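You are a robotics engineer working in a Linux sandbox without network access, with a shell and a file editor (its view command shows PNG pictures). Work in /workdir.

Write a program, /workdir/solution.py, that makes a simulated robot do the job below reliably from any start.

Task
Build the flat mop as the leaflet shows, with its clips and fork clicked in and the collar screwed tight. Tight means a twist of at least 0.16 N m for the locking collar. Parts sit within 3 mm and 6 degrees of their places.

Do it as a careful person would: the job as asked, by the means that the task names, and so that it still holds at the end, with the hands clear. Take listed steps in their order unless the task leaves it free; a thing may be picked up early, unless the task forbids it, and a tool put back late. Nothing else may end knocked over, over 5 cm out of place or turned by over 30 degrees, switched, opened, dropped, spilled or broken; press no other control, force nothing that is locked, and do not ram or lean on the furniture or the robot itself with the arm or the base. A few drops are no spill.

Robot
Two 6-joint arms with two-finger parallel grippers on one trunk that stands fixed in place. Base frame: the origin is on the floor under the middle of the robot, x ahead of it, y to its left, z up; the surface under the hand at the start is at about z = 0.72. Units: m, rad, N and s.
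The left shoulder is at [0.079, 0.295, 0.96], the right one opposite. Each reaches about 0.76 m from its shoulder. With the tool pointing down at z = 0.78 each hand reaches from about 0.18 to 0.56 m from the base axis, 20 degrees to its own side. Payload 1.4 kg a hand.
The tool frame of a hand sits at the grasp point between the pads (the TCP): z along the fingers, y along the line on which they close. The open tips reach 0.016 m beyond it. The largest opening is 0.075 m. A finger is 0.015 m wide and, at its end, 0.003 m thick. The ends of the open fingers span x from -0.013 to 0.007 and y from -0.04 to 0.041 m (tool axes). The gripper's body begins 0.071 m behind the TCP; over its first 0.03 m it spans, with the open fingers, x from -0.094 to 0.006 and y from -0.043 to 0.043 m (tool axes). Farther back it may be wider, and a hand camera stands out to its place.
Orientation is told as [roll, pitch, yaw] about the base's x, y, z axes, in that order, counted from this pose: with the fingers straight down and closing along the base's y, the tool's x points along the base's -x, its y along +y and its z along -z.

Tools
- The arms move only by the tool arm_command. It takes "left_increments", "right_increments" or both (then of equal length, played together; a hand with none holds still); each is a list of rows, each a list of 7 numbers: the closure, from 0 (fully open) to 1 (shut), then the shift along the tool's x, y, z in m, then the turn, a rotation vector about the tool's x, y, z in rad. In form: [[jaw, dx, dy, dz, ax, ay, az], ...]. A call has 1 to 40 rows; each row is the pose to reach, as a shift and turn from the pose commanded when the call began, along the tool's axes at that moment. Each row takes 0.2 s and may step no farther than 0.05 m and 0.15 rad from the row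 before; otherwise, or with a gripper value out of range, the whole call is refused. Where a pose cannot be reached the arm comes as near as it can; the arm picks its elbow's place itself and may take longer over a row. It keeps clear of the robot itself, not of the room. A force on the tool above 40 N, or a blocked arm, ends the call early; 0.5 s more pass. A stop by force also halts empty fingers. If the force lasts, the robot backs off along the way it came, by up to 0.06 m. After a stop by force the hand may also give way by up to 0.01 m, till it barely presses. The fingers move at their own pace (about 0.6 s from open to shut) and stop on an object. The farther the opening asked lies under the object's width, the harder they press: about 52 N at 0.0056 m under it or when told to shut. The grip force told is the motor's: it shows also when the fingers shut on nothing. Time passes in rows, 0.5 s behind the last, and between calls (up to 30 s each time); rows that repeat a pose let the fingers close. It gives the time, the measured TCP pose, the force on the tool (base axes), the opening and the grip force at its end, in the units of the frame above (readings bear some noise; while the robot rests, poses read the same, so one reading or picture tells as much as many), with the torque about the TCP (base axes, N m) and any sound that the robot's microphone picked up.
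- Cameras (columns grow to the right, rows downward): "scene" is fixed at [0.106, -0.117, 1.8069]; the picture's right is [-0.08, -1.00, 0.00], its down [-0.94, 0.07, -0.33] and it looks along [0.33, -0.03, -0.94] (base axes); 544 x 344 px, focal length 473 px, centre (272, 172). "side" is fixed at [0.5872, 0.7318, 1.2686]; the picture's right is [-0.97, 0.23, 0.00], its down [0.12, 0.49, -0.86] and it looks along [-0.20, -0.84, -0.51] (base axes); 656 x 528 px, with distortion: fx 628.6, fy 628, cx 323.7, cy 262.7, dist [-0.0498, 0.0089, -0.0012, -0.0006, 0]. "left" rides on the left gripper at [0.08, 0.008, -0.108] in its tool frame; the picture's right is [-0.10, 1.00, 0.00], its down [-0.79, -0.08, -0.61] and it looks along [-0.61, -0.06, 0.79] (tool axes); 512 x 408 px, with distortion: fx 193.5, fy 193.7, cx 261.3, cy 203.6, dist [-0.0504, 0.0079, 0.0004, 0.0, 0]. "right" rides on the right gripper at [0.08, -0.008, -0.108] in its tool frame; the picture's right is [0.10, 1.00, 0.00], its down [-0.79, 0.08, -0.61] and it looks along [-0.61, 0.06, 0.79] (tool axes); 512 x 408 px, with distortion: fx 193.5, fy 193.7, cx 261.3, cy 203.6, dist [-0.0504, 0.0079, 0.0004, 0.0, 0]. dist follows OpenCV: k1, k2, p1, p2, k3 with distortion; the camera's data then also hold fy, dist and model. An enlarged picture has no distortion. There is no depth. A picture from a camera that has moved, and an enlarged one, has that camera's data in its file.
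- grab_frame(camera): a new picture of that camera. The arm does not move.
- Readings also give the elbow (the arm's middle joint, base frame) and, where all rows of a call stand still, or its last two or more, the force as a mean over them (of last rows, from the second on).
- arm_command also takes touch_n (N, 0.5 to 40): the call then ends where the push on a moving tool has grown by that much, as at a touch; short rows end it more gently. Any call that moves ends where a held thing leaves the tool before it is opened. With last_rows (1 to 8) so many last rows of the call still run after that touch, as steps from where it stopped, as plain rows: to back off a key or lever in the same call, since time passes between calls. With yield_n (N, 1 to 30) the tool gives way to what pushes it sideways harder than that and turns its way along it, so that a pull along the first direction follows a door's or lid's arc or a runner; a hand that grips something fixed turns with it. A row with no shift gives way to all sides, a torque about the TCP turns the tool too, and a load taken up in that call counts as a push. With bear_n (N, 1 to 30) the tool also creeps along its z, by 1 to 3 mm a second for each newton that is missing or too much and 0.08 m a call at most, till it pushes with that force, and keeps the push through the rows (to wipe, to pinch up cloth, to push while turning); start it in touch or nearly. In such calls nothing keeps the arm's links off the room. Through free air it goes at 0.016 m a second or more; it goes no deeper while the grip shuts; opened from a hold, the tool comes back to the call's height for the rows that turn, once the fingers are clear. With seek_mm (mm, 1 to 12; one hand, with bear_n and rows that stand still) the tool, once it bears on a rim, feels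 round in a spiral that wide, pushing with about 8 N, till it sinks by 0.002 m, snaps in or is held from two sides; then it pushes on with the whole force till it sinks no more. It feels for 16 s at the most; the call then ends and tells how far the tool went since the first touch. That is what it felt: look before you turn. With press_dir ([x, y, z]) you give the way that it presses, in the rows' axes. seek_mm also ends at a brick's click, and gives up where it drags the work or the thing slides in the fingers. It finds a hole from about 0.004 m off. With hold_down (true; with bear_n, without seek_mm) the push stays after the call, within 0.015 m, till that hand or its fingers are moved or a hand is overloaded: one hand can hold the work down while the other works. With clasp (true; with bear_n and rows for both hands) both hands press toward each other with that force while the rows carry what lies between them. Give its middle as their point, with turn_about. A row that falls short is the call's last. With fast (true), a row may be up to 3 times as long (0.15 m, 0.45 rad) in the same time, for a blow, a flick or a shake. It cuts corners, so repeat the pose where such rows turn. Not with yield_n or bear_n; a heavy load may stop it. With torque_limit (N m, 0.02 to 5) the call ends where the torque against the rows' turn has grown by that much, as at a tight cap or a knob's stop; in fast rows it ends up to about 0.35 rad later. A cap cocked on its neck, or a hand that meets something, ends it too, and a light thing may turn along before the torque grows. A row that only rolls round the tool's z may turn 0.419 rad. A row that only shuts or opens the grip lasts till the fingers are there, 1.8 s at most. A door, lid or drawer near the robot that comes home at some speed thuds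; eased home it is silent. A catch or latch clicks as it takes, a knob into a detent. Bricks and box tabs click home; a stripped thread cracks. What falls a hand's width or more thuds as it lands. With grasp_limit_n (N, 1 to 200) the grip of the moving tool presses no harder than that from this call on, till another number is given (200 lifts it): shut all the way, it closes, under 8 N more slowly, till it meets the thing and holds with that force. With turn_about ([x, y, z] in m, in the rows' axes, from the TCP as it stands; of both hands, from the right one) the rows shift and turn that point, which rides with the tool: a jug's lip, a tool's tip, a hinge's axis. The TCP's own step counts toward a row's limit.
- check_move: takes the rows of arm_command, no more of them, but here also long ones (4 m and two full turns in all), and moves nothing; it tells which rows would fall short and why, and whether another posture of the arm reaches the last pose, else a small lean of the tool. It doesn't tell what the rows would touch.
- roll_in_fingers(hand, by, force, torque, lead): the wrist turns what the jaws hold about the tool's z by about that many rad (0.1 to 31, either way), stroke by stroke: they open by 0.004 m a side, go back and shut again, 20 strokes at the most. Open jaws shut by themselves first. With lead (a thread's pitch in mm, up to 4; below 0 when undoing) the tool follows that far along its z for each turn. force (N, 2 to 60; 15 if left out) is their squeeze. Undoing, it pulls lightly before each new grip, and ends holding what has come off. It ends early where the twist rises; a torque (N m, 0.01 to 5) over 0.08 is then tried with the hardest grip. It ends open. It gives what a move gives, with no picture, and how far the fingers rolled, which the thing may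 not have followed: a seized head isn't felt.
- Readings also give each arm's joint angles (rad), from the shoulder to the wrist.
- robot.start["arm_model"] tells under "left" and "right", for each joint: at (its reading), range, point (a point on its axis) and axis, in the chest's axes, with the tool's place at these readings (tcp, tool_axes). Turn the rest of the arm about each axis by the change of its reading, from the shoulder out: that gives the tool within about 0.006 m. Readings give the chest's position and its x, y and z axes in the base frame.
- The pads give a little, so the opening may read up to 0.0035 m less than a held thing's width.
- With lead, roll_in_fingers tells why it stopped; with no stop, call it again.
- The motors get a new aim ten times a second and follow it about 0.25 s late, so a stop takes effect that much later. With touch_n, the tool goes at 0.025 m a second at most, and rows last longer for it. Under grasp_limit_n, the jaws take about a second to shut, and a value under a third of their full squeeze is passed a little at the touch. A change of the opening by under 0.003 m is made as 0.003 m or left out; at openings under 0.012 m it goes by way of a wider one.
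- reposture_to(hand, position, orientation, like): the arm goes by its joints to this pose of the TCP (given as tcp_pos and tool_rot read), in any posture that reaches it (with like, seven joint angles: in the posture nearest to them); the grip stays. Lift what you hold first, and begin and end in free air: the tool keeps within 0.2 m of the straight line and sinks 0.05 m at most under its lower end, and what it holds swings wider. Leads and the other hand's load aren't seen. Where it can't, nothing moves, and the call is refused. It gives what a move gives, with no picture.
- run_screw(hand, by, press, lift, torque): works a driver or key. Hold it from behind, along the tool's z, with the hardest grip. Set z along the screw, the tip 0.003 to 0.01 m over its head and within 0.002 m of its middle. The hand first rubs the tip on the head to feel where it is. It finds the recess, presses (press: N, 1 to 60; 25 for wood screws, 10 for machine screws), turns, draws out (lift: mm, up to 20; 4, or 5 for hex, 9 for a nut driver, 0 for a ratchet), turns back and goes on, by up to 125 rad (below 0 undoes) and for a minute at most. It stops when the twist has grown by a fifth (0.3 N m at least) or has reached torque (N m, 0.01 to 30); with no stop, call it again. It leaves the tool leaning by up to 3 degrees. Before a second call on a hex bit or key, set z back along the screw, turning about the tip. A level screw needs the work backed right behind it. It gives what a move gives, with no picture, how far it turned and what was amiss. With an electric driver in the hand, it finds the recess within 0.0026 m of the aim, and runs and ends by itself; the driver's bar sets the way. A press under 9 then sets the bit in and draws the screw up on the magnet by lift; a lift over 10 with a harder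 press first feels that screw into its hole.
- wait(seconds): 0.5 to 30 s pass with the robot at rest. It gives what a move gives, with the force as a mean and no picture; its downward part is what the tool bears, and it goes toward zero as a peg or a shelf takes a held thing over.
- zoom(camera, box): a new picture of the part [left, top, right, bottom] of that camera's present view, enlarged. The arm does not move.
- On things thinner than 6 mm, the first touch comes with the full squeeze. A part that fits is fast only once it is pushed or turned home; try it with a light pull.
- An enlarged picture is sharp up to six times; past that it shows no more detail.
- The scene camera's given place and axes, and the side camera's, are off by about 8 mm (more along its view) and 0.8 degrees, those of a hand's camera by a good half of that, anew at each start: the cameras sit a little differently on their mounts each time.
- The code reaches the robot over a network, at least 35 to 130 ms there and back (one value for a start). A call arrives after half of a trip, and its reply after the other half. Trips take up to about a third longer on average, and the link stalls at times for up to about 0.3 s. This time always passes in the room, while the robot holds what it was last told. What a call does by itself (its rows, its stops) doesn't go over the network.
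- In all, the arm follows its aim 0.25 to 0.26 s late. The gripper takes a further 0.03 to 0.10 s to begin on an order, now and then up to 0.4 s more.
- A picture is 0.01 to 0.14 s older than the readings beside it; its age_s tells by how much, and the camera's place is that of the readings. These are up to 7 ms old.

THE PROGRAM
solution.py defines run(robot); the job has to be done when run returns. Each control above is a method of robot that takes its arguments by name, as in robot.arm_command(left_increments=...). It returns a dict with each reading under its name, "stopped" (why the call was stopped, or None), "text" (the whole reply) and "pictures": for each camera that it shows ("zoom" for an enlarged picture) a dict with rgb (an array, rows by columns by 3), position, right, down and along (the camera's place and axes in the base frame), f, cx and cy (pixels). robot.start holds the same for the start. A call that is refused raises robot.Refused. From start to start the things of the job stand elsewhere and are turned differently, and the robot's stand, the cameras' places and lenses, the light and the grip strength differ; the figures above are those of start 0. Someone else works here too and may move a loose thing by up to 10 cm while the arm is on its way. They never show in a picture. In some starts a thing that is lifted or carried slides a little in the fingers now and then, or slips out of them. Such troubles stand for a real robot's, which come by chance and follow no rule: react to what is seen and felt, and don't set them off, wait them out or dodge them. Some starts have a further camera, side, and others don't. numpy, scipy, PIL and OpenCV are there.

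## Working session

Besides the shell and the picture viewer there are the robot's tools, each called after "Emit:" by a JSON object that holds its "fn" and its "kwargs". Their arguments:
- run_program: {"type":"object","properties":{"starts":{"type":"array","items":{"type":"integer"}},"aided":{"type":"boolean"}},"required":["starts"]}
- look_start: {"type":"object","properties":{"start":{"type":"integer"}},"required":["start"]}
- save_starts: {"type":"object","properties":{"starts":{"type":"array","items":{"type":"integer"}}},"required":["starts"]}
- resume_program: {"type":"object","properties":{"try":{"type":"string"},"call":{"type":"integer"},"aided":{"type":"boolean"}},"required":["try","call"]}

Start 0 reads:
time: 0.0
left_tcp_pos: [0.3329, 0.2128, 0.9381]
left_tool_rot: [0.004, 0.0, -0.001]
left_wrist_force: [0.1, 0.3, 1.1]
left_torque: [0.02, -0.01, 0.0]
left_gripper_width: 0.075
left_gripper_force: 0.0
left_joint angles: [0.271, 0.229, 0.0, 1.738, 1.176, 1.574, 0.269]
left_elbow: [0.1369, 0.279, 1.217]
right_tcp_pos: [0.2777, -0.4385, 0.9919]
right_tool_rot: [-0.017, 0.002, -0.003]
right_wrist_force: [0.7, -0.1, 0.4]
right_torque: [-0.03, 0.03, -0.01]
right_gripper_width: 0.075
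right_gripper_force: 0.0
right_joint angles: [-0.478, 0.086, 0.0, 1.689, 1.36, 1.587, -0.475]
right_elbow: [0.098, -0.3198, 1.223]
chest position: [0.0001, 0.0001, 0.9599]
chest axes: [[1.0, -0.0004, 0.0], [0.0004, 1.0, 0.0], [0.0, 0.0, 1.0]]
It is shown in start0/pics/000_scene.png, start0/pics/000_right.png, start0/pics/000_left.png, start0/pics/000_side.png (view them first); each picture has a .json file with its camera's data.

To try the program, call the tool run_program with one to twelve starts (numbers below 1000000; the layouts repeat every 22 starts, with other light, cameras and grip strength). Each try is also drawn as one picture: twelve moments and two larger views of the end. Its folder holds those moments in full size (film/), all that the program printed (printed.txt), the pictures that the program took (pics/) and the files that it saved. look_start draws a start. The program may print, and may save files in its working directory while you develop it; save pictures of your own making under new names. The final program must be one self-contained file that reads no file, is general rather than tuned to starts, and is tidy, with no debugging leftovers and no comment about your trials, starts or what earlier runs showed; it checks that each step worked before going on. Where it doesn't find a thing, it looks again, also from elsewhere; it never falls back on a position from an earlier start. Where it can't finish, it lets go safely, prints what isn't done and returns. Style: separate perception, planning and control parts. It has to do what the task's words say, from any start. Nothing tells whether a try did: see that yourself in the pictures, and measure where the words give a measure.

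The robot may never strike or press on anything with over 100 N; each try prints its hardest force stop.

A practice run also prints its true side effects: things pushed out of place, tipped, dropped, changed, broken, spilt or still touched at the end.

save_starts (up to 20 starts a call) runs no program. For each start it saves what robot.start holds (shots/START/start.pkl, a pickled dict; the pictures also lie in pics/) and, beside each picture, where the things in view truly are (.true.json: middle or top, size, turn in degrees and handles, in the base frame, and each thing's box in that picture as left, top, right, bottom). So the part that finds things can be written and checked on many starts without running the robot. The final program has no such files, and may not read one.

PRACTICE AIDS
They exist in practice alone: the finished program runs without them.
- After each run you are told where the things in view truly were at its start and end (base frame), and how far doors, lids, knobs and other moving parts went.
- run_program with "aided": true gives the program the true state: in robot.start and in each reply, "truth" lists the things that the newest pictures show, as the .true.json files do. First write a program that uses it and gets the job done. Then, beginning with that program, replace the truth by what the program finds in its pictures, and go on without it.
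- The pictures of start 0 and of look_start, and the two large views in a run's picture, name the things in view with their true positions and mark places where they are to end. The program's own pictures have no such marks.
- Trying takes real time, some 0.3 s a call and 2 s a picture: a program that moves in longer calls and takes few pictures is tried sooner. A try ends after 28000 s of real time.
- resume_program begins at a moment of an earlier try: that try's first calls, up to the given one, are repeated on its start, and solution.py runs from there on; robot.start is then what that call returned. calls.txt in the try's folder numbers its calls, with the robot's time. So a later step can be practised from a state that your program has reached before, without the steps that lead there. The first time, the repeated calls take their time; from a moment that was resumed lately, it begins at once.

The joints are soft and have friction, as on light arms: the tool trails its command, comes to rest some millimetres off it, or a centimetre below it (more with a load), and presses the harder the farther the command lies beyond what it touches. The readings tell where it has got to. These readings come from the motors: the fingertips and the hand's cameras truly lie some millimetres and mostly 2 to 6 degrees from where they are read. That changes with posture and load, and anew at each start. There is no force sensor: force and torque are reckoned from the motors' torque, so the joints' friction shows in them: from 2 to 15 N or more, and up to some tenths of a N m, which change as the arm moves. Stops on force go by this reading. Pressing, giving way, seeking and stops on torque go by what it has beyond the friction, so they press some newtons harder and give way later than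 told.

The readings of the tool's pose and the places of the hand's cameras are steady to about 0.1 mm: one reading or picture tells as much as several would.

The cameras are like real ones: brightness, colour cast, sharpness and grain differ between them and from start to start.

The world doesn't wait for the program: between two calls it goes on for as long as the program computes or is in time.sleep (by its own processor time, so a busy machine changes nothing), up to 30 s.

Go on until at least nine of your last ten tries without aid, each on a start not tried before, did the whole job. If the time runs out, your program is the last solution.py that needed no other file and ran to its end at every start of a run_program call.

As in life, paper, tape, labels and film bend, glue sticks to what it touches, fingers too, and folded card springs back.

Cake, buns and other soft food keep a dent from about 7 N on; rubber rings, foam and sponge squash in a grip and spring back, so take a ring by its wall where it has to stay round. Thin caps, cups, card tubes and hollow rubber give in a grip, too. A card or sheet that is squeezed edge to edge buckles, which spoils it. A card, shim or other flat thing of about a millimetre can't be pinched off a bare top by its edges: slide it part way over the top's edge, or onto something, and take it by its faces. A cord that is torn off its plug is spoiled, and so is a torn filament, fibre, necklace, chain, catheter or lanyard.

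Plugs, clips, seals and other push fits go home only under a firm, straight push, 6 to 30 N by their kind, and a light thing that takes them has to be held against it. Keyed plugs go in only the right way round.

```bash
cd /workdir; ls -laR . | head -50; cat start0/pics/*.json; nproc; python3 -c "import cv2, scipy, numpy; print(cv2.__version__, scipy.__version__, numpy.__version__)"
```

```text
.:
total 16
drwxr-xr-x  4 agent agent 4096 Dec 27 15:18 .
drwxr-xr-x 22 root  root  4096 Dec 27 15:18 ..
drwxr-xr-x  2 agent agent 4096 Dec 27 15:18 pics
drwxr-xr-x  3 agent agent 4096 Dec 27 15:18 start0

./pics:
total 8
drwxr-xr-x 2 agent agent 4096 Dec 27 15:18 .
drwxr-xr-x 4 agent agent 4096 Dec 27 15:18 ..

./start0:
total 12
drwxr-xr-x 3 agent agent 4096 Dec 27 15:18 .
drwxr-xr-x 4 agent agent 4096 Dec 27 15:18 ..
drwxr-xr-x 2 agent agent 4096 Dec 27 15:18 pics

./start0/pics:
total 1304
drwxr-xr-x 2 agent agent   4096 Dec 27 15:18 .
drwxr-xr-x 3 agent agent   4096 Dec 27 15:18 ..
-rw-r--r-- 1 agent agent    274 Jan  1  1970 000_left.json
-rw-r--r-- 1 agent agent 289556 Jan  1  1970 000_left.png
-rw-r--r-- 1 agent agent    273 Jan  1  1970 000_right.json
-rw-r--r-- 1 agent agent 313225 Jan  1  1970 000_right.png
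-rw-r--r-- 1 agent agent    198 Jan  1  1970 000_scene.json
-rw-r--r-- 1 agent agent 234761 Jan  1  1970 000_scene.png
-rw-r--r-- 1 agent agent    278 Jan  1  1970 000_side.json
-rw-r--r-- 1 agent agent 466352 Jan  1  1970 000_side.png
{"position": [0.2534, 0.2205, 1.0461], "right": [0.0982, 0.9951, 0.0044], "down": [0.7861, -0.0803, 0.6128], "along": [0.6102, -0.0567, -0.7902], "f": 193.5, "cx": 261.3, "cy": 203.6, "fy": 193.7, "dist": [-0.0504, 0.0079, 0.0004, 0.0, 0], "model": "radial", "age_s": 0.031}{"position": [0.1985, -0.444, 1.0995], "right": [-0.0956, 0.9953, -0.0157], "down": [0.7875, 0.0852, 0.6103], "along": [0.6088, 0.0459, -0.792], "f": 193.5, "cx": 261.3, "cy": 203.6, "fy": 193.7, "dist": [-0.0504, 0.0079, 0.0004, 0.0, 0], "model": "radial", "age_s": 0.032}{"position": [0.106, -0.117, 1.8069], "right": [-0.0765, -0.9971, 0.0], "down": [-0.9416, 0.0722, -0.3288], "along": [0.3278, -0.0251, -0.9444], "f": 472.6, "cx": 272.0, "cy": 172.0, "age_s": 0.093}{"position": [0.5872, 0.7318, 1.2686], "right": [-0.9733, 0.2294, 0.0], "down": [0.1162, 0.4931, -0.8622], "along": [-0.1978, -0.8392, -0.5066], "f": 628.6, "cx": 323.7, "cy": 262.7, "fy": 628.0, "dist": [-0.0498, 0.0089, -0.0012, -0.0006, 0], "model": "radial", "age_s": 0.102}2
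4.12.0 1.16.1 2.3.5
```

View /workdir/start0/pics/000_scene.png

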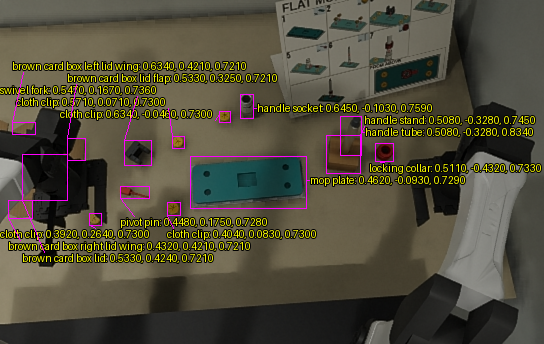

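View /workdir/start0/pics/000_side.png

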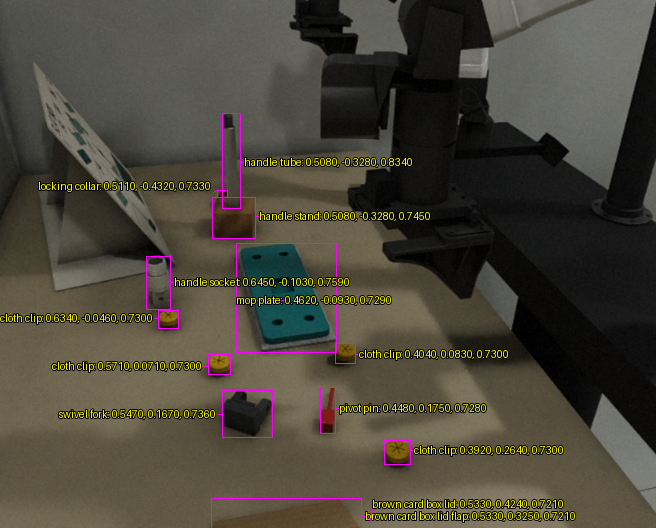

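View /workdir/start0/pics/000_left.png

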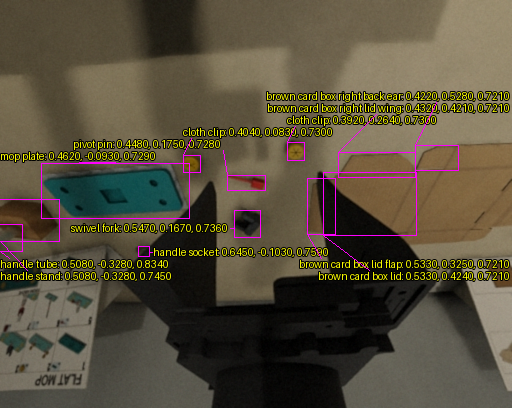

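View /workdir/start0/pics/000_right.png

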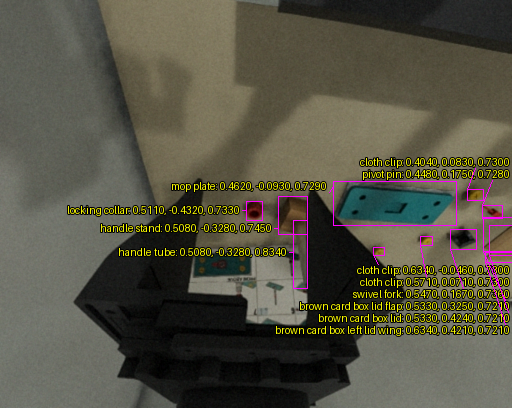

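Emit:
{"fn": "save_starts", "kwargs": {"starts": [0,1,2,3,4,5,6,7,8,9,10,11,12,13,14,15,16,17,18,19]}}

```text
shots/0: start.pkl, pics/000_scene.true.json, pics/000_right.true.json, pics/000_left.true.json, pics/000_side.true.json
shots/1: start.pkl, pics/000_scene.true.json, pics/000_right.true.json, pics/000_left.true.json, pics/000_side.true.json
shots/2: start.pkl, pics/000_scene.true.json, pics/000_right.true.json, pics/000_left.true.json, pics/000_side.true.json
shots/3: start.pkl, pics/000_scene.true.json, pics/000_right.true.json, pics/000_left.true.json, pics/000_side.true.json
shots/4: start.pkl, pics/000_scene.true.json, pics/000_right.true.json, pics/000_left.true.json, pics/000_side.true.json
shots/5: start.pkl, pics/000_scene.true.json, pics/000_right.true.json, pics/000_left.true.json, pics/000_side.true.json
shots/6: start.pkl, pics/000_scene.true.json, pics/000_right.true.json, pics/000_left.true.json, pics/000_side.true.json
shots/7: start.pkl, pics/000_scene.true.json, pics/000_right.true.json, pics/000_left.true.json, pics/000_side.true.json
shots/8: start.pkl, pics/000_scene.true.json, pics/000_right.true.json, pics/000_left.true.json, pics/000_side.true.json
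shots/9: start.pkl, pics/000_scene.true.json, pics/000_right.true.json, pics/000_left.true.json, pics/000_side.true.json
shots/10: start.pkl, pics/000_scene.true.json, pics/000_right.true.json, pics/000_left.true.json, pics/000_side.true.json
shots/11: start.pkl, pics/000_scene.true.json, pics/000_right.true.json, pics/000_left.true.json, pics/000_side.true.json
shots/12: start.pkl, pics/000_scene.true.json, pics/000_right.true.json, pics/000_left.true.json, pics/000_side.true.json
shots/13: start.pkl, pics/000_scene.true.json, pics/000_right.true.json, pics/000_left.true.json, pics/000_side.true.json
shots/14: start.pkl, pics/000_scene.true.json, pics/000_right.true.json, pics/000_left.true.json, pics/000_side.true.json
shots/15: start.pkl, pics/000_scene.true.json, pics/000_right.true.json, pics/000_left.true.json, pics/000_side.true.json
shots/16: start.pkl, pics/000_scene.true.json, pics/000_right.true.json, pics/000_left.true.json, pics/000_side.true.json
shots/17: start.pkl, pics/000_scene.true.json, pics/000_right.true.json, pics/000_left.true.json, pics/000_side.true.json
shots/18: start.pkl, pics/000_scene.true.json, pics/000_right.true.json, pics/000_left.true.json, pics/000_side.true.json
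shots/19: start.pkl, pics/000_scene.true.json, pics/000_right.true.json, pics/000_left.true.json, pics/000_side.true.json
```

```bash
cd /workdir; cat > solution.py <<'EOF'
import numpy as np
from PIL import Image
def run(robot):
    s = robot.start
    for k, v in s.items():
        if k != 'pictures':
            print(k, v)
    for cam, box in [('scene', [270, 0, 460, 120]), ('scene', [275, 0, 365, 60]),('scene', [355, 0, 455, 60]),('scene', [275, 35, 365, 95]),('scene', [355, 35, 455, 100]),
                     ('scene', [110, 120, 210, 220]), ('scene', [180, 130, 320, 220]), ('scene', [310, 100, 400, 180]),
                     ('side', [130, 240, 230, 340]), ('side', [200, 340, 360, 450]), ('side', [220, 230, 370, 380]), ('side', [180, 100, 290, 250])]:
        r = robot.zoom(camera=cam, box=box)
        print(r['text'], {k: (v if k != 'rgb' else v.shape) for k, v in r['pictures']['zoom'].items()})
EOF
```

```text
(no output)
```

Emit:
{"fn": "run_program", "kwargs": {"starts": [0], "aided": true}}

```text
start 0: the program ran to its end; ended at 1 s after 12 calls; force stops 0; side effects: none; picture: runs/002_start0/film.png
truly, at the start (base frame, m): mop plate middle [0.462, -0.093, 0.729], turned -89.0 degrees; handle socket middle [0.645, -0.103, 0.759], turned 95.0 degrees; pivot pin middle [0.448, 0.175, 0.728], turned 70.0 degrees; handle tube middle [0.508, -0.328, 0.834], turned -101.0 degrees; cloth clip middle [0.404, 0.083, 0.73], turned 164.0 degrees; cloth clip middle [0.634, -0.046, 0.73], turned 58.0 degrees; cloth clip middle [0.571, 0.071, 0.73], turned -161.0 degrees; cloth clip middle [0.392, 0.264, 0.73], turned -153.0 degrees; swivel fork middle [0.547, 0.167, 0.736], turned -36.0 degrees; locking collar middle [0.511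, -0.432, 0.733], turned 143.0 degrees; brown card box lid flap middle [0.533, 0.325, 0.721], turned to 0.0 degrees (shut 90.0, open 0.0); brown card box right lid wing middle [0.432, 0.421, 0.721], turned to 0.0 degrees (shut 90.0, open 0.0); handle stand middle [0.508, -0.328, 0.745], turned -101.0 degrees; brown card box lid middle [0.533, 0.424, 0.721], turned to 0.0 degrees (shut 90.0, open 0.0); brown card box right back ear middle [0.422, 0.528, 0.721], turned to 0.0 degrees (shut 90.0, open 0.0); brown card box left lid wing middle [0.634, 0.421, 0.721], turned to 0.0 degrees (shut 90.0, open 0.0)
truly, at the end (base frame, m): mop plate middle [0.462, -0.093, 0.729], turned -89.0 degrees; handle socket middle [0.645, -0.103, 0.759], turned 95.0 degrees; pivot pin middle [0.448, 0.175, 0.728], turned 70.0 degrees; handle tube middle [0.508, -0.328, 0.834], turned -101.0 degrees; cloth clip middle [0.404, 0.083, 0.73], turned 164.0 degrees; cloth clip middle [0.634, -0.046, 0.73], turned 58.0 degrees; cloth clip middle [0.571, 0.071, 0.73], turned -161.0 degrees; cloth clip middle [0.392, 0.264, 0.73], turned -153.0 degrees; swivel fork middle [0.547, 0.167, 0.736], turned -36.0 degrees; locking collar middle [0.511, -0.432, 0.733], turned 143.0 degrees; brown card box lid flap middle [0.533, 0.325, 0.721], turned to 0.0 degrees (shut 90.0, open 0.0); brown card box right lid wing middle [0.432, 0.421, 0.721], turned to 0.0 degrees (shut 90.0, open 0.0); handle stand middle [0.508, -0.328, 0.745], turned -101.0 degrees; brown card box lid middle [0.533, 0.424, 0.721], turned to 0.0 degrees (shut 90.0, open 0.0); brown card box right back ear middle [0.422, 0.528, 0.721], turned to 0.0 degrees (shut 90.0, open 0.0); brown card box left lid wing middle [0.634, 0.421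, 0.721], turned to 0.0 degrees (shut 90.0, open 0.0)
truly, parts that move: brown card box lid flap turns from 90 (shut) to 0 (open) degrees: 0 at the start, 0 to 0 on the way, 0 at the end; brown card box right lid wing turns from 90 (shut) to 0 (open) degrees: 0 at the start, 0 to 0 on the way, 0 at the end; brown card box lid turns from 90 (shut) to 0 (open) degrees: 0 at the start, 0 to 0 on the way, 0 at the end; brown card box right back ear turns from 90 (shut) to 0 (open) degrees: 0 at the start, 0 to 0 on the way, 0 at the end; brown card box left lid wing turns from 90 (shut) to 0 (open) degrees: 0 at the start, 0 to 0 on the way, 0 at the end
, 'cx': -3.2, 'cy': 785.5, 'age_s': 0.044, 'rgb': (344, 544, 3)}
5.29 times; it has an f, cx and cy of its own {'position': array([ 0.106 , -0.117 ,  1.8069]), 'right': array([-0.0765, -0.9971,  0.    ]), 'down': array([-0.9416,  0.0722, -0.3288]), 'along': array([ 0.3278, -0.0251, -0.9444]), 'f': 2501.0, 'cx': -431.9, 'cy': 725.0, 'age_s': 0.097, 'rgb': (344, 544, 3)}
3.44 times; it has an f, cx and cy of its own {'position': array([ 0.106 , -0.117 ,  1.8069]), 'right': array([-0.0765, -0.9971,  0.    ]), 'down': array([-0.9416,  0.0722, -0.3288]), 'along': array([ 0.3278, -0.0251, -0.9444]), 'f': 1625.6, 'cx': 657.3, 'cy': 178.9, 'age_s': 0.094, 'rgb': (344, 544, 3)}
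3.82 times; it has an f, cx and cy of its own {'position': array([ 0.106 , -0.117 ,  1.8069]), 'right': array([-0.0765, -0.9971,  0.    ]), 'down': array([-0.9416,  0.0722, -0.3288]), 'along': array([ 0.3278, -0.0251, -0.9444]), 'f': 1806.3, 'cx': 356.1, 'cy': 160.5, 'age_s': 0.07, 'rgb': (344, 544, 3)}
4.30 times; it has an f, cx and cy of its own {'position': array([ 0.106 , -0.117 ,  1.8069]), 'right': array([-0.0765, -0.9971,  0.    ]), 'down': array([-0.9416,  0.0722, -0.3288]), 'along': array([ 0.3278, -0.0251, -0.9444]), 'f': 2032.0, 'cx': -84.9, 'cy': 309.6, 'age_s': 0.066, 'rgb': (344, 544, 3)}
5.24 times; it has an f, cx and cy of its own {'position': array([0.5872, 0.7318, 1.2686]), 'right': array([-0.9733,  0.2294,  0.    ]), 'down': array([ 0.1162,  0.4931, -0.8622]), 'along': array([-0.1978, -0.8392, -0.5066]), 'f': 3294.5, 'cx': 1083.8, 'cy': 118.9, 'age_s': 0.061, 'rgb': (527, 656, 3)}
4.07 times; it has an f, cx and cy of its own {'position': array([0.5872, 0.7318, 1.2686]), 'right': array([-0.9733,  0.2294,  0.    ]), 'down': array([ 0.1162,  0.4931, -0.8622]), 'along': array([-0.1978, -0.8392, -0.5066]), 'f': 2560.7, 'cx': 507.1, 'cy': -278.9, 'age_s': 0.114, 'rgb': (527, 656, 3)}
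3.50 times; it has an f, cx and cy of its own {'position': array([0.5872, 0.7318, 1.2686]), 'right': array([-0.9733,  0.2294,  0.    ]), 'down': array([ 0.1162,  0.4931, -0.8622]), 'along': array([-0.1978, -0.8392, -0.5066]), 'f': 2200.6, 'cx': 428.8, 'cy': 114.6, 'age_s': 0.1, 'rgb': (527, 656, 3)}
3.50 times; it has an f, cx and cy of its own {'position': array([0.5872, 0.7318, 1.2686]), 'right': array([-0.9733,  0.2294,  0.    ]), 'down': array([ 0.1162,  0.4931, -0.8622]), 'along': array([-0.1978, -0.8392, -0.5066]), 'f': 2198.2, 'cx': 639.2, 'cy': 571.8, 'age_s': 0.06, 'rgb': (527, 656, 3)}
```

```bash
cd /workdir; ls -R runs | head -80; cut -c1-2500 runs/002_start0/printed.txt | head -40; cat shots/0/pics/000_scene.true.json
```

```text
runs:
002_start0

runs/002_start0:
calls.txt
film
film.png
pics
printed.txt
solution.py

runs/002_start0/film:
00_0s.png
01_0s.png
02_0s.png
03_0s.png
04_0s.png
05_0s.png
06_1s.png
07_1s.png
08_1s.png
09_1s.png
10_1s.png
11_1s.png

runs/002_start0/pics:
000_left.json
000_left.png
000_right.json
000_right.png
000_scene.json
000_scene.png
000_side.json
000_side.png
001_zoom.json
001_zoom.png
002_zoom.json
002_zoom.png
003_zoom.json
003_zoom.png
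004_zoom.json
004_zoom.png
005_zoom.json
005_zoom.png
006_zoom.json
006_zoom.png
007_zoom.json
007_zoom.png
008_zoom.json
008_zoom.png
009_zoom.json
009_zoom.png
010_zoom.json
010_zoom.png
011_zoom.json
011_zoom.png
012_zoom.json
012_zoom.png
stopped None
text time: 0.0
left_tcp_pos: [0.3329, 0.2128, 0.9381]
left_tool_rot: [0.004, 0.0, -0.001]
left_wrist_force: [0.1, 0.3, 1.1]
left_torque: [0.02, -0.01, 0.0]
left_gripper_width: 0.075
left_gripper_force: 0.0
left_joint angles: [0.271, 0.229, 0.0, 1.738, 1.176, 1.574, 0.269]
left_elbow: [0.1369, 0.279, 1.217]
right_tcp_pos: [0.2777, -0.4385, 0.9919]
right_tool_rot: [-0.017, 0.002, -0.003]
right_wrist_force: [0.7, -0.1, 0.4]
right_torque: [-0.03, 0.03, -0.01]
right_gripper_width: 0.075
right_gripper_force: 0.0
right_joint angles: [-0.478, 0.086, 0.0, 1.689, 1.36, 1.587, -0.475]
right_elbow: [0.098, -0.3198, 1.223]
chest position: [0.0001, 0.0001, 0.9599]
chest axes: [[1.0, -0.0004, 0.0], [0.0004, 1.0, 0.0], [0.0, 0.0, 1.0]]
time 0.0
left_tcp_pos [0.3329, 0.2128, 0.9381]
left_tool_rot [0.004, 0.0, -0.001]
left_wrist_force [0.1, 0.3, 1.1]
left_torque [0.02, -0.01, 0.0]
left_gripper_width 0.075
left_gripper_force 0.0
left_joint angles [0.271, 0.229, 0.0, 1.738, 1.176, 1.574, 0.269]
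left_elbow [0.1369, 0.279, 1.217]
right_tcp_pos [0.2777, -0.4385, 0.9919]
right_tool_rot [-0.017, 0.002, -0.003]
right_wrist_force [0.7, -0.1, 0.4]
right_torque [-0.03, 0.03, -0.01]
right_gripper_width 0.075
right_gripper_force 0.0
right_joint angles [-0.478, 0.086, 0.0, 1.689, 1.36, 1.587, -0.475]
right_elbow [0.098, -0.3198, 1.223]
chest position [0.0001, 0.0001, 0.9599]
chest axes [[1.0, -0.0004, 0.0], [0.0004, 1.0, 0.0], [0.0, 0.0, 1.0]]
truth [{'name': 'mop plate', 'centre': [0.462, -0.093, 0.729], 'size': [0.272, 0.107, 0.018], 'yaw': -89.0, 'tilt': 0, 'foot_top_z': [0.72, 0.738]}, {'name': 'handle socket', 'centre': [0.645, -0.103, 0.759], 'size': [0.032, 0.032, 0.078], 'yaw': 95.0, 'tilt': 0, 'foot_top_z': [0.72, 0.798]}, {'name': 'pivot pin', 'centre': [0.448, 0.175, 0.728], 'size': [0.07, 0.016, 0.016], 'yaw': 70.0, 'tilt': 0, 'foot_top_z': [0.72, 0.736]}, {'name': 'handle tube', 'centre': [0.508, -0.328, 0.834], 'size': [0.022, 0.022, 0.212], 'yaw': -101.0, 'tilt': 0, 'foot_top_z': [0.728, 0.94]}, {'name': 'cloth clip', 'centre': [0.404, 0.083, 0.73], 'size': [0.028, 0.028, 0.019], 'yaw': 164.0, 'tilt': 0, 'foot_top_z': [0.72, 0.739]}, {'name': 'cloth clip', 'centre': [0.634, -0.046, 0.73], 'size': [0.028, 0.028, 0.019], 'yaw': 58.0, 'tilt': 0, 'foot_top_z': [0.72, 0.739]}, {'name': 'cloth clip', 'centre': [0.571, 0.071, 0.73], 'size': [0.028, 0.028, 0.019], 'yaw': -161.0, 'tilt': 0, 'foot_top_z': [0.72, 0.739]}, {'name': 'cloth clip', 'centre': [0.392, 0.264, 0.73], 'size': [0.028, 0.028, 0.019], 'yaw': -153.0, 'tilt': 0, 'foot_top_z': [0.72, 0.739]}, {'name': 'swivel fork', 'centre': [0.547, 0.167, 0.736], 'size': [0.043, 0.033, 0.044], 'yaw': -36.0, 'tilt': 90, 'foot_top_z': [0.72, 0.753]}, {'name': 'locking collar', 'centre': [0.511, -0.432, 0.733], 'size':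 [0.039, 0.039, 0.027], 'yaw': 143.0, 'tilt': 0, 'foot_top_z': [0.72, 0.747]}, {'name': 'brown card box lid flap', 'centre': [0.533, 0.325, 0.721], 'handles': [[0.533, 0.312, 0.721]], 'moves': 'turns', 'axis': [-1.0, 0.0, 0.0], 'pivot': [0.533, 0.345, 0.721], 'now': 0.0, 'shut_open': [90.0, 0.0]}, {'name': 'brown card box right lid wing', 'centre': [0.432, 0.421, 0.721], 'handles': [[0.418, 0.41, 0.721]], 'moves': 'turns', 'axis': [0.0, 1.0, 0.0], 'pivot': [0.451, 0.424, 0.721], 'now': 0.0, 'shut_open': [90.0, 0.0]}, {'name': 'handle stand', 'centre': [0.508, -0.328, 0.745], 'size': [0.07, 0.07, 0.05], 'yaw': -101.0, 'tilt': 0, 'foot_top_z': [0.72, 0.77]}, {'name': 'brown card box lid', 'centre': [0.533, 0.424, 0.721], 'moves': 'turns', 'axis': [-1.0, 0.0, 0.0], 'pivot': [0.533, 0.503, 0.721], 'now': 0.0, 'shut_open': [90.0, 0.0]}, {'name': 'brown card box right back ear', 'centre': [0.422, 0.528, 0.721], 'handles': [[0.426, 0.507, 0.721]], 'moves': 'turns', 'axis': [-1.0, 0.0, 0.0], 'pivot': [0.421, 0.556, 0.721], 'now': 0.0, 'shut_open': [90.0, 0.0]}, {'name': 'brown card box left lid wing', 'centre': [0.634, 0.421, 0.721], 
{"time_s": 0.0, "things": [{"name": "mop plate", "centre": [0.462, -0.093, 0.729], "size": [0.272, 0.107, 0.018], "yaw": -89.0, "tilt": 0, "foot_top_z": [0.72, 0.738], "box": [190, 156, 306, 208]}, {"name": "handle socket", "centre": [0.645, -0.103, 0.759], "size": [0.032, 0.032, 0.078], "yaw": 95.0, "tilt": 0, "foot_top_z": [0.72, 0.798], "box": [240, 94, 253, 118]}, {"name": "pivot pin", "centre": [0.448, 0.175, 0.728], "size": [0.07, 0.016, 0.016], "yaw": 70.0, "tilt": 0, "foot_top_z": [0.72, 0.736], "box": [120, 186, 149, 198]}, {"name": "handle tube", "centre": [0.508, -0.328, 0.834], "size": [0.022, 0.022, 0.212], "yaw": -101.0, "tilt": 0, "foot_top_z":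 [0.728, 0.94], "box": [340, 116, 361, 155]}, {"name": "cloth clip", "centre": [0.404, 0.083, 0.73], "size": [0.028, 0.028, 0.019], "yaw": 164.0, "tilt": 0, "foot_top_z": [0.72, 0.739], "box": [167, 202, 180, 215]}, {"name": "cloth clip", "centre": [0.634, -0.046, 0.73], "size": [0.028, 0.028, 0.019], "yaw": 58.0, "tilt": 0, "foot_top_z": [0.72, 0.739], "box": [219, 111, 230, 122]}, {"name": "cloth clip", "centre": [0.571, 0.071, 0.73], "size": [0.028, 0.028, 0.019], "yaw": -161.0, "tilt": 0, "foot_top_z": [0.72, 0.739], "box": [172, 136, 184, 148]}, {"name": "cloth clip", "centre": [0.392, 0.264, 0.73], "size": [0.028, 0.028, 0.019], "yaw": -153.0, "tilt": 0, "foot_top_z": [0.72, 0.739], "box": [89, 213, 101, 225]}, {"name": "swivel fork", "centre": [0.547, 0.167, 0.736], "size": [0.043, 0.033, 0.044], "yaw": -36.0, "tilt": 90, "foot_top_z": [0.72, 0.753], "box": [124, 140, 151, 165]}, {"name": "locking collar", "centre": [0.511, -0.432, 0.733], "size": [0.039, 0.039, 0.027], "yaw": 143.0, "tilt": 0, "foot_top_z": [0.72, 0.747], "box": [375, 143, 393, 161]}, {"name": "brown card box lid flap", "centre": [0.533, 0.325, 0.721], "handles": [[0.533, 0.312, 0.721]], "moves": "turns", "axis": [-1.0, 0.0, 0.0], "pivot": [0.533, 0.345, 0.721], "now": 0.0, "shut_open": [90.0, 0.0], "box": [67, 138, 85, 160]}, {"name": "brown card box right lid wing", "centre": [0.432, 0.421, 0.721], "handles": [[0.418, 0.41, 0.721]], "moves": "turns", "axis": [0.0, 1.0, 0.0], "pivot": [0.451, 0.424, 0.721], "now": 0.0, "shut_open": [90.0, 0.0], "box": [8, 200, 32, 218]}, {"name": "handle stand", "centre": [0.508, -0.328, 0.745], "size": [0.07, 0.07, 0.05], "yaw": -101.0, "tilt": 0, "foot_top_z": [0.72, 0.77], "box": [326, 135, 360, 173]}, {"name": "brown card box lid", "centre": [0.533, 0.424, 0.721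], "moves": "turns", "axis": [-1.0, 0.0, 0.0], "pivot": [0.533, 0.503, 0.721], "now": 0.0, "shut_open": [90.0, 0.0], "box": [22, 154, 67, 200]}, {"name": "brown card box right back ear", "centre": [0.422, 0.528, 0.721], "handles": [[0.426, 0.507, 0.721]], "moves": "turns", "axis": [-1.0, 0.0, 0.0], "pivot": [0.421, 0.556, 0.721], "now": 0.0, "shut_open": [90.0, 0.0]}, {"name": "brown card box left lid wing", "centre": [0.634, 0.421, 0.721], "handles": [[0.648, 0.41, 0.721]], "moves": "turns", "axis": [0.0, -1.0, 0.0], "pivot": [0.615, 0.424, 0.721], "now": 0.0, "shut_open": [90.0, 0.0], "box": [12, 122, 35, 134]}]}
```

```bash
cd /workdir; mkdir -p tools view; cat > tools/mont.py <<'EOF'
import sys
from PIL import Image
def mont(files, out, cols=2, scale=1.0):
    ims=[Image.open(f).convert('RGB') if isinstance(f,str) else Image.fromarray(f) for f in files]
    ims=[i.resize((int(i.width*scale),int(i.height*scale)),Image.LANCZOS) for i in ims]
    w=max(i.width for i in ims);h=max(i.height for i in ims)
    rows=(len(ims)+cols-1)//cols
    M=Image.new('RGB',(w*cols,h*rows))
    for k,i in enumerate(ims): M.paste(i,((k%cols)*w,(k//cols)*h))
    M.save(out)
if __name__=='__main__':
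    mont(sys.argv[4:],sys.argv[1],int(sys.argv[2]),float(sys.argv[3]))
EOF
P=runs/002_start0/pics; python3 tools/mont.py view/a.png 2 1.6 $P/002_zoom.png $P/003_zoom.png $P/004_zoom.png $P/005_zoom.png; python3 tools/mont.py view/b.png 2 1.4 $P/001_zoom.png $P/006_zoom.png $P/007_zoom.png $P/008_zoom.png;  python3 tools/mont.py view/c.png 2 1.1 $P/009_zoom.png $P/01?_zoom.png; grep arm_model runs/002_start0/printed.txt
```

```text
arm_model {'left': {'at': [0.26983, 0.22777, 0.0, 1.73835, 1.17583, 1.57394, 0.26808], 'range': [[-2.58309, 3.01942], [-1.53589, 2.05949], [0.0, 0.0], [0.03491, 3.05433], [-1.53589, 1.53589], [0.03491, 3.10669], [-2.05949, 2.05949]], 'point': [[0.06, 0.3, -0.0409], [0.0793, 0.2946, 0.0], [0.0793, 0.2946, 0.0], [0.1367, 0.2788, 0.2572], [0.3769, 0.2123, 0.2182], [0.415, 0.2018, 0.1442], [0.3769, 0.2125, 0.1089]], 'axis': [[0.0, 0.0, -1.0], [0.2666, 0.9638, 0.0], [0.0, 0.0, 0.0], [0.2666, 0.9638, 0.0], [0.2666, 0.9638, 0.0], [0.9638, -0.2666, -0.0003], [-0.0006, -0.0031, 1.0]], 'slides': [False, False, False, False, False, False, False], 'tcp': [0.333, 0.2129, -0.0221], 'tool_axes': [[-1.0, 0.0018, -0.0006], [0.0017, 1.0, 0.0031], [0.0006, 0.0031, -1.0]]}, 'right': {'at': [-0.4777, 0.08587, 0.0, 1.68878, 1.36014, 1.58685, -0.47508], 'range': [[-2.58309, 3.01942], [-1.53589, 2.05949], [0.0, 0.0], [0.03491, 3.05433], [-1.53589, 1.53589], [0.03491, 3.10669], [-2.05949, 2.05949]], 'point': [[0.06, -0.3, -0.0409], [0.0778, -0.3092, 0.0], [0.0778, -0.3092, 0.0], [0.0979, -0.3196, 0.263], [0.3217, -0.4355, 0.2722], [0.3572, -0.4539, 0.1985], [0.3221, -0.4363, 0.1629]], 'axis': [[0.0, 0.0, 1.0], [0.4598, 0.888, 0.0], [0.0, 0.0, 0.0], [0.4598, 0.888, 0.0], [0.4598, 0.888, 0.0], [-0.888, 0.4598, -0.0068], [-0.0014, -0.0173, -0.9998]], 'slides': [False, False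, False, False, False, False, False], 'tcp': [0.2779, -0.4385, 0.032], 'tool_axes': [[-1.0, 0.0027, 0.0013], [0.0027, 0.9998, -0.0173], [-0.0014, -0.0173, -0.9998]]}}
```

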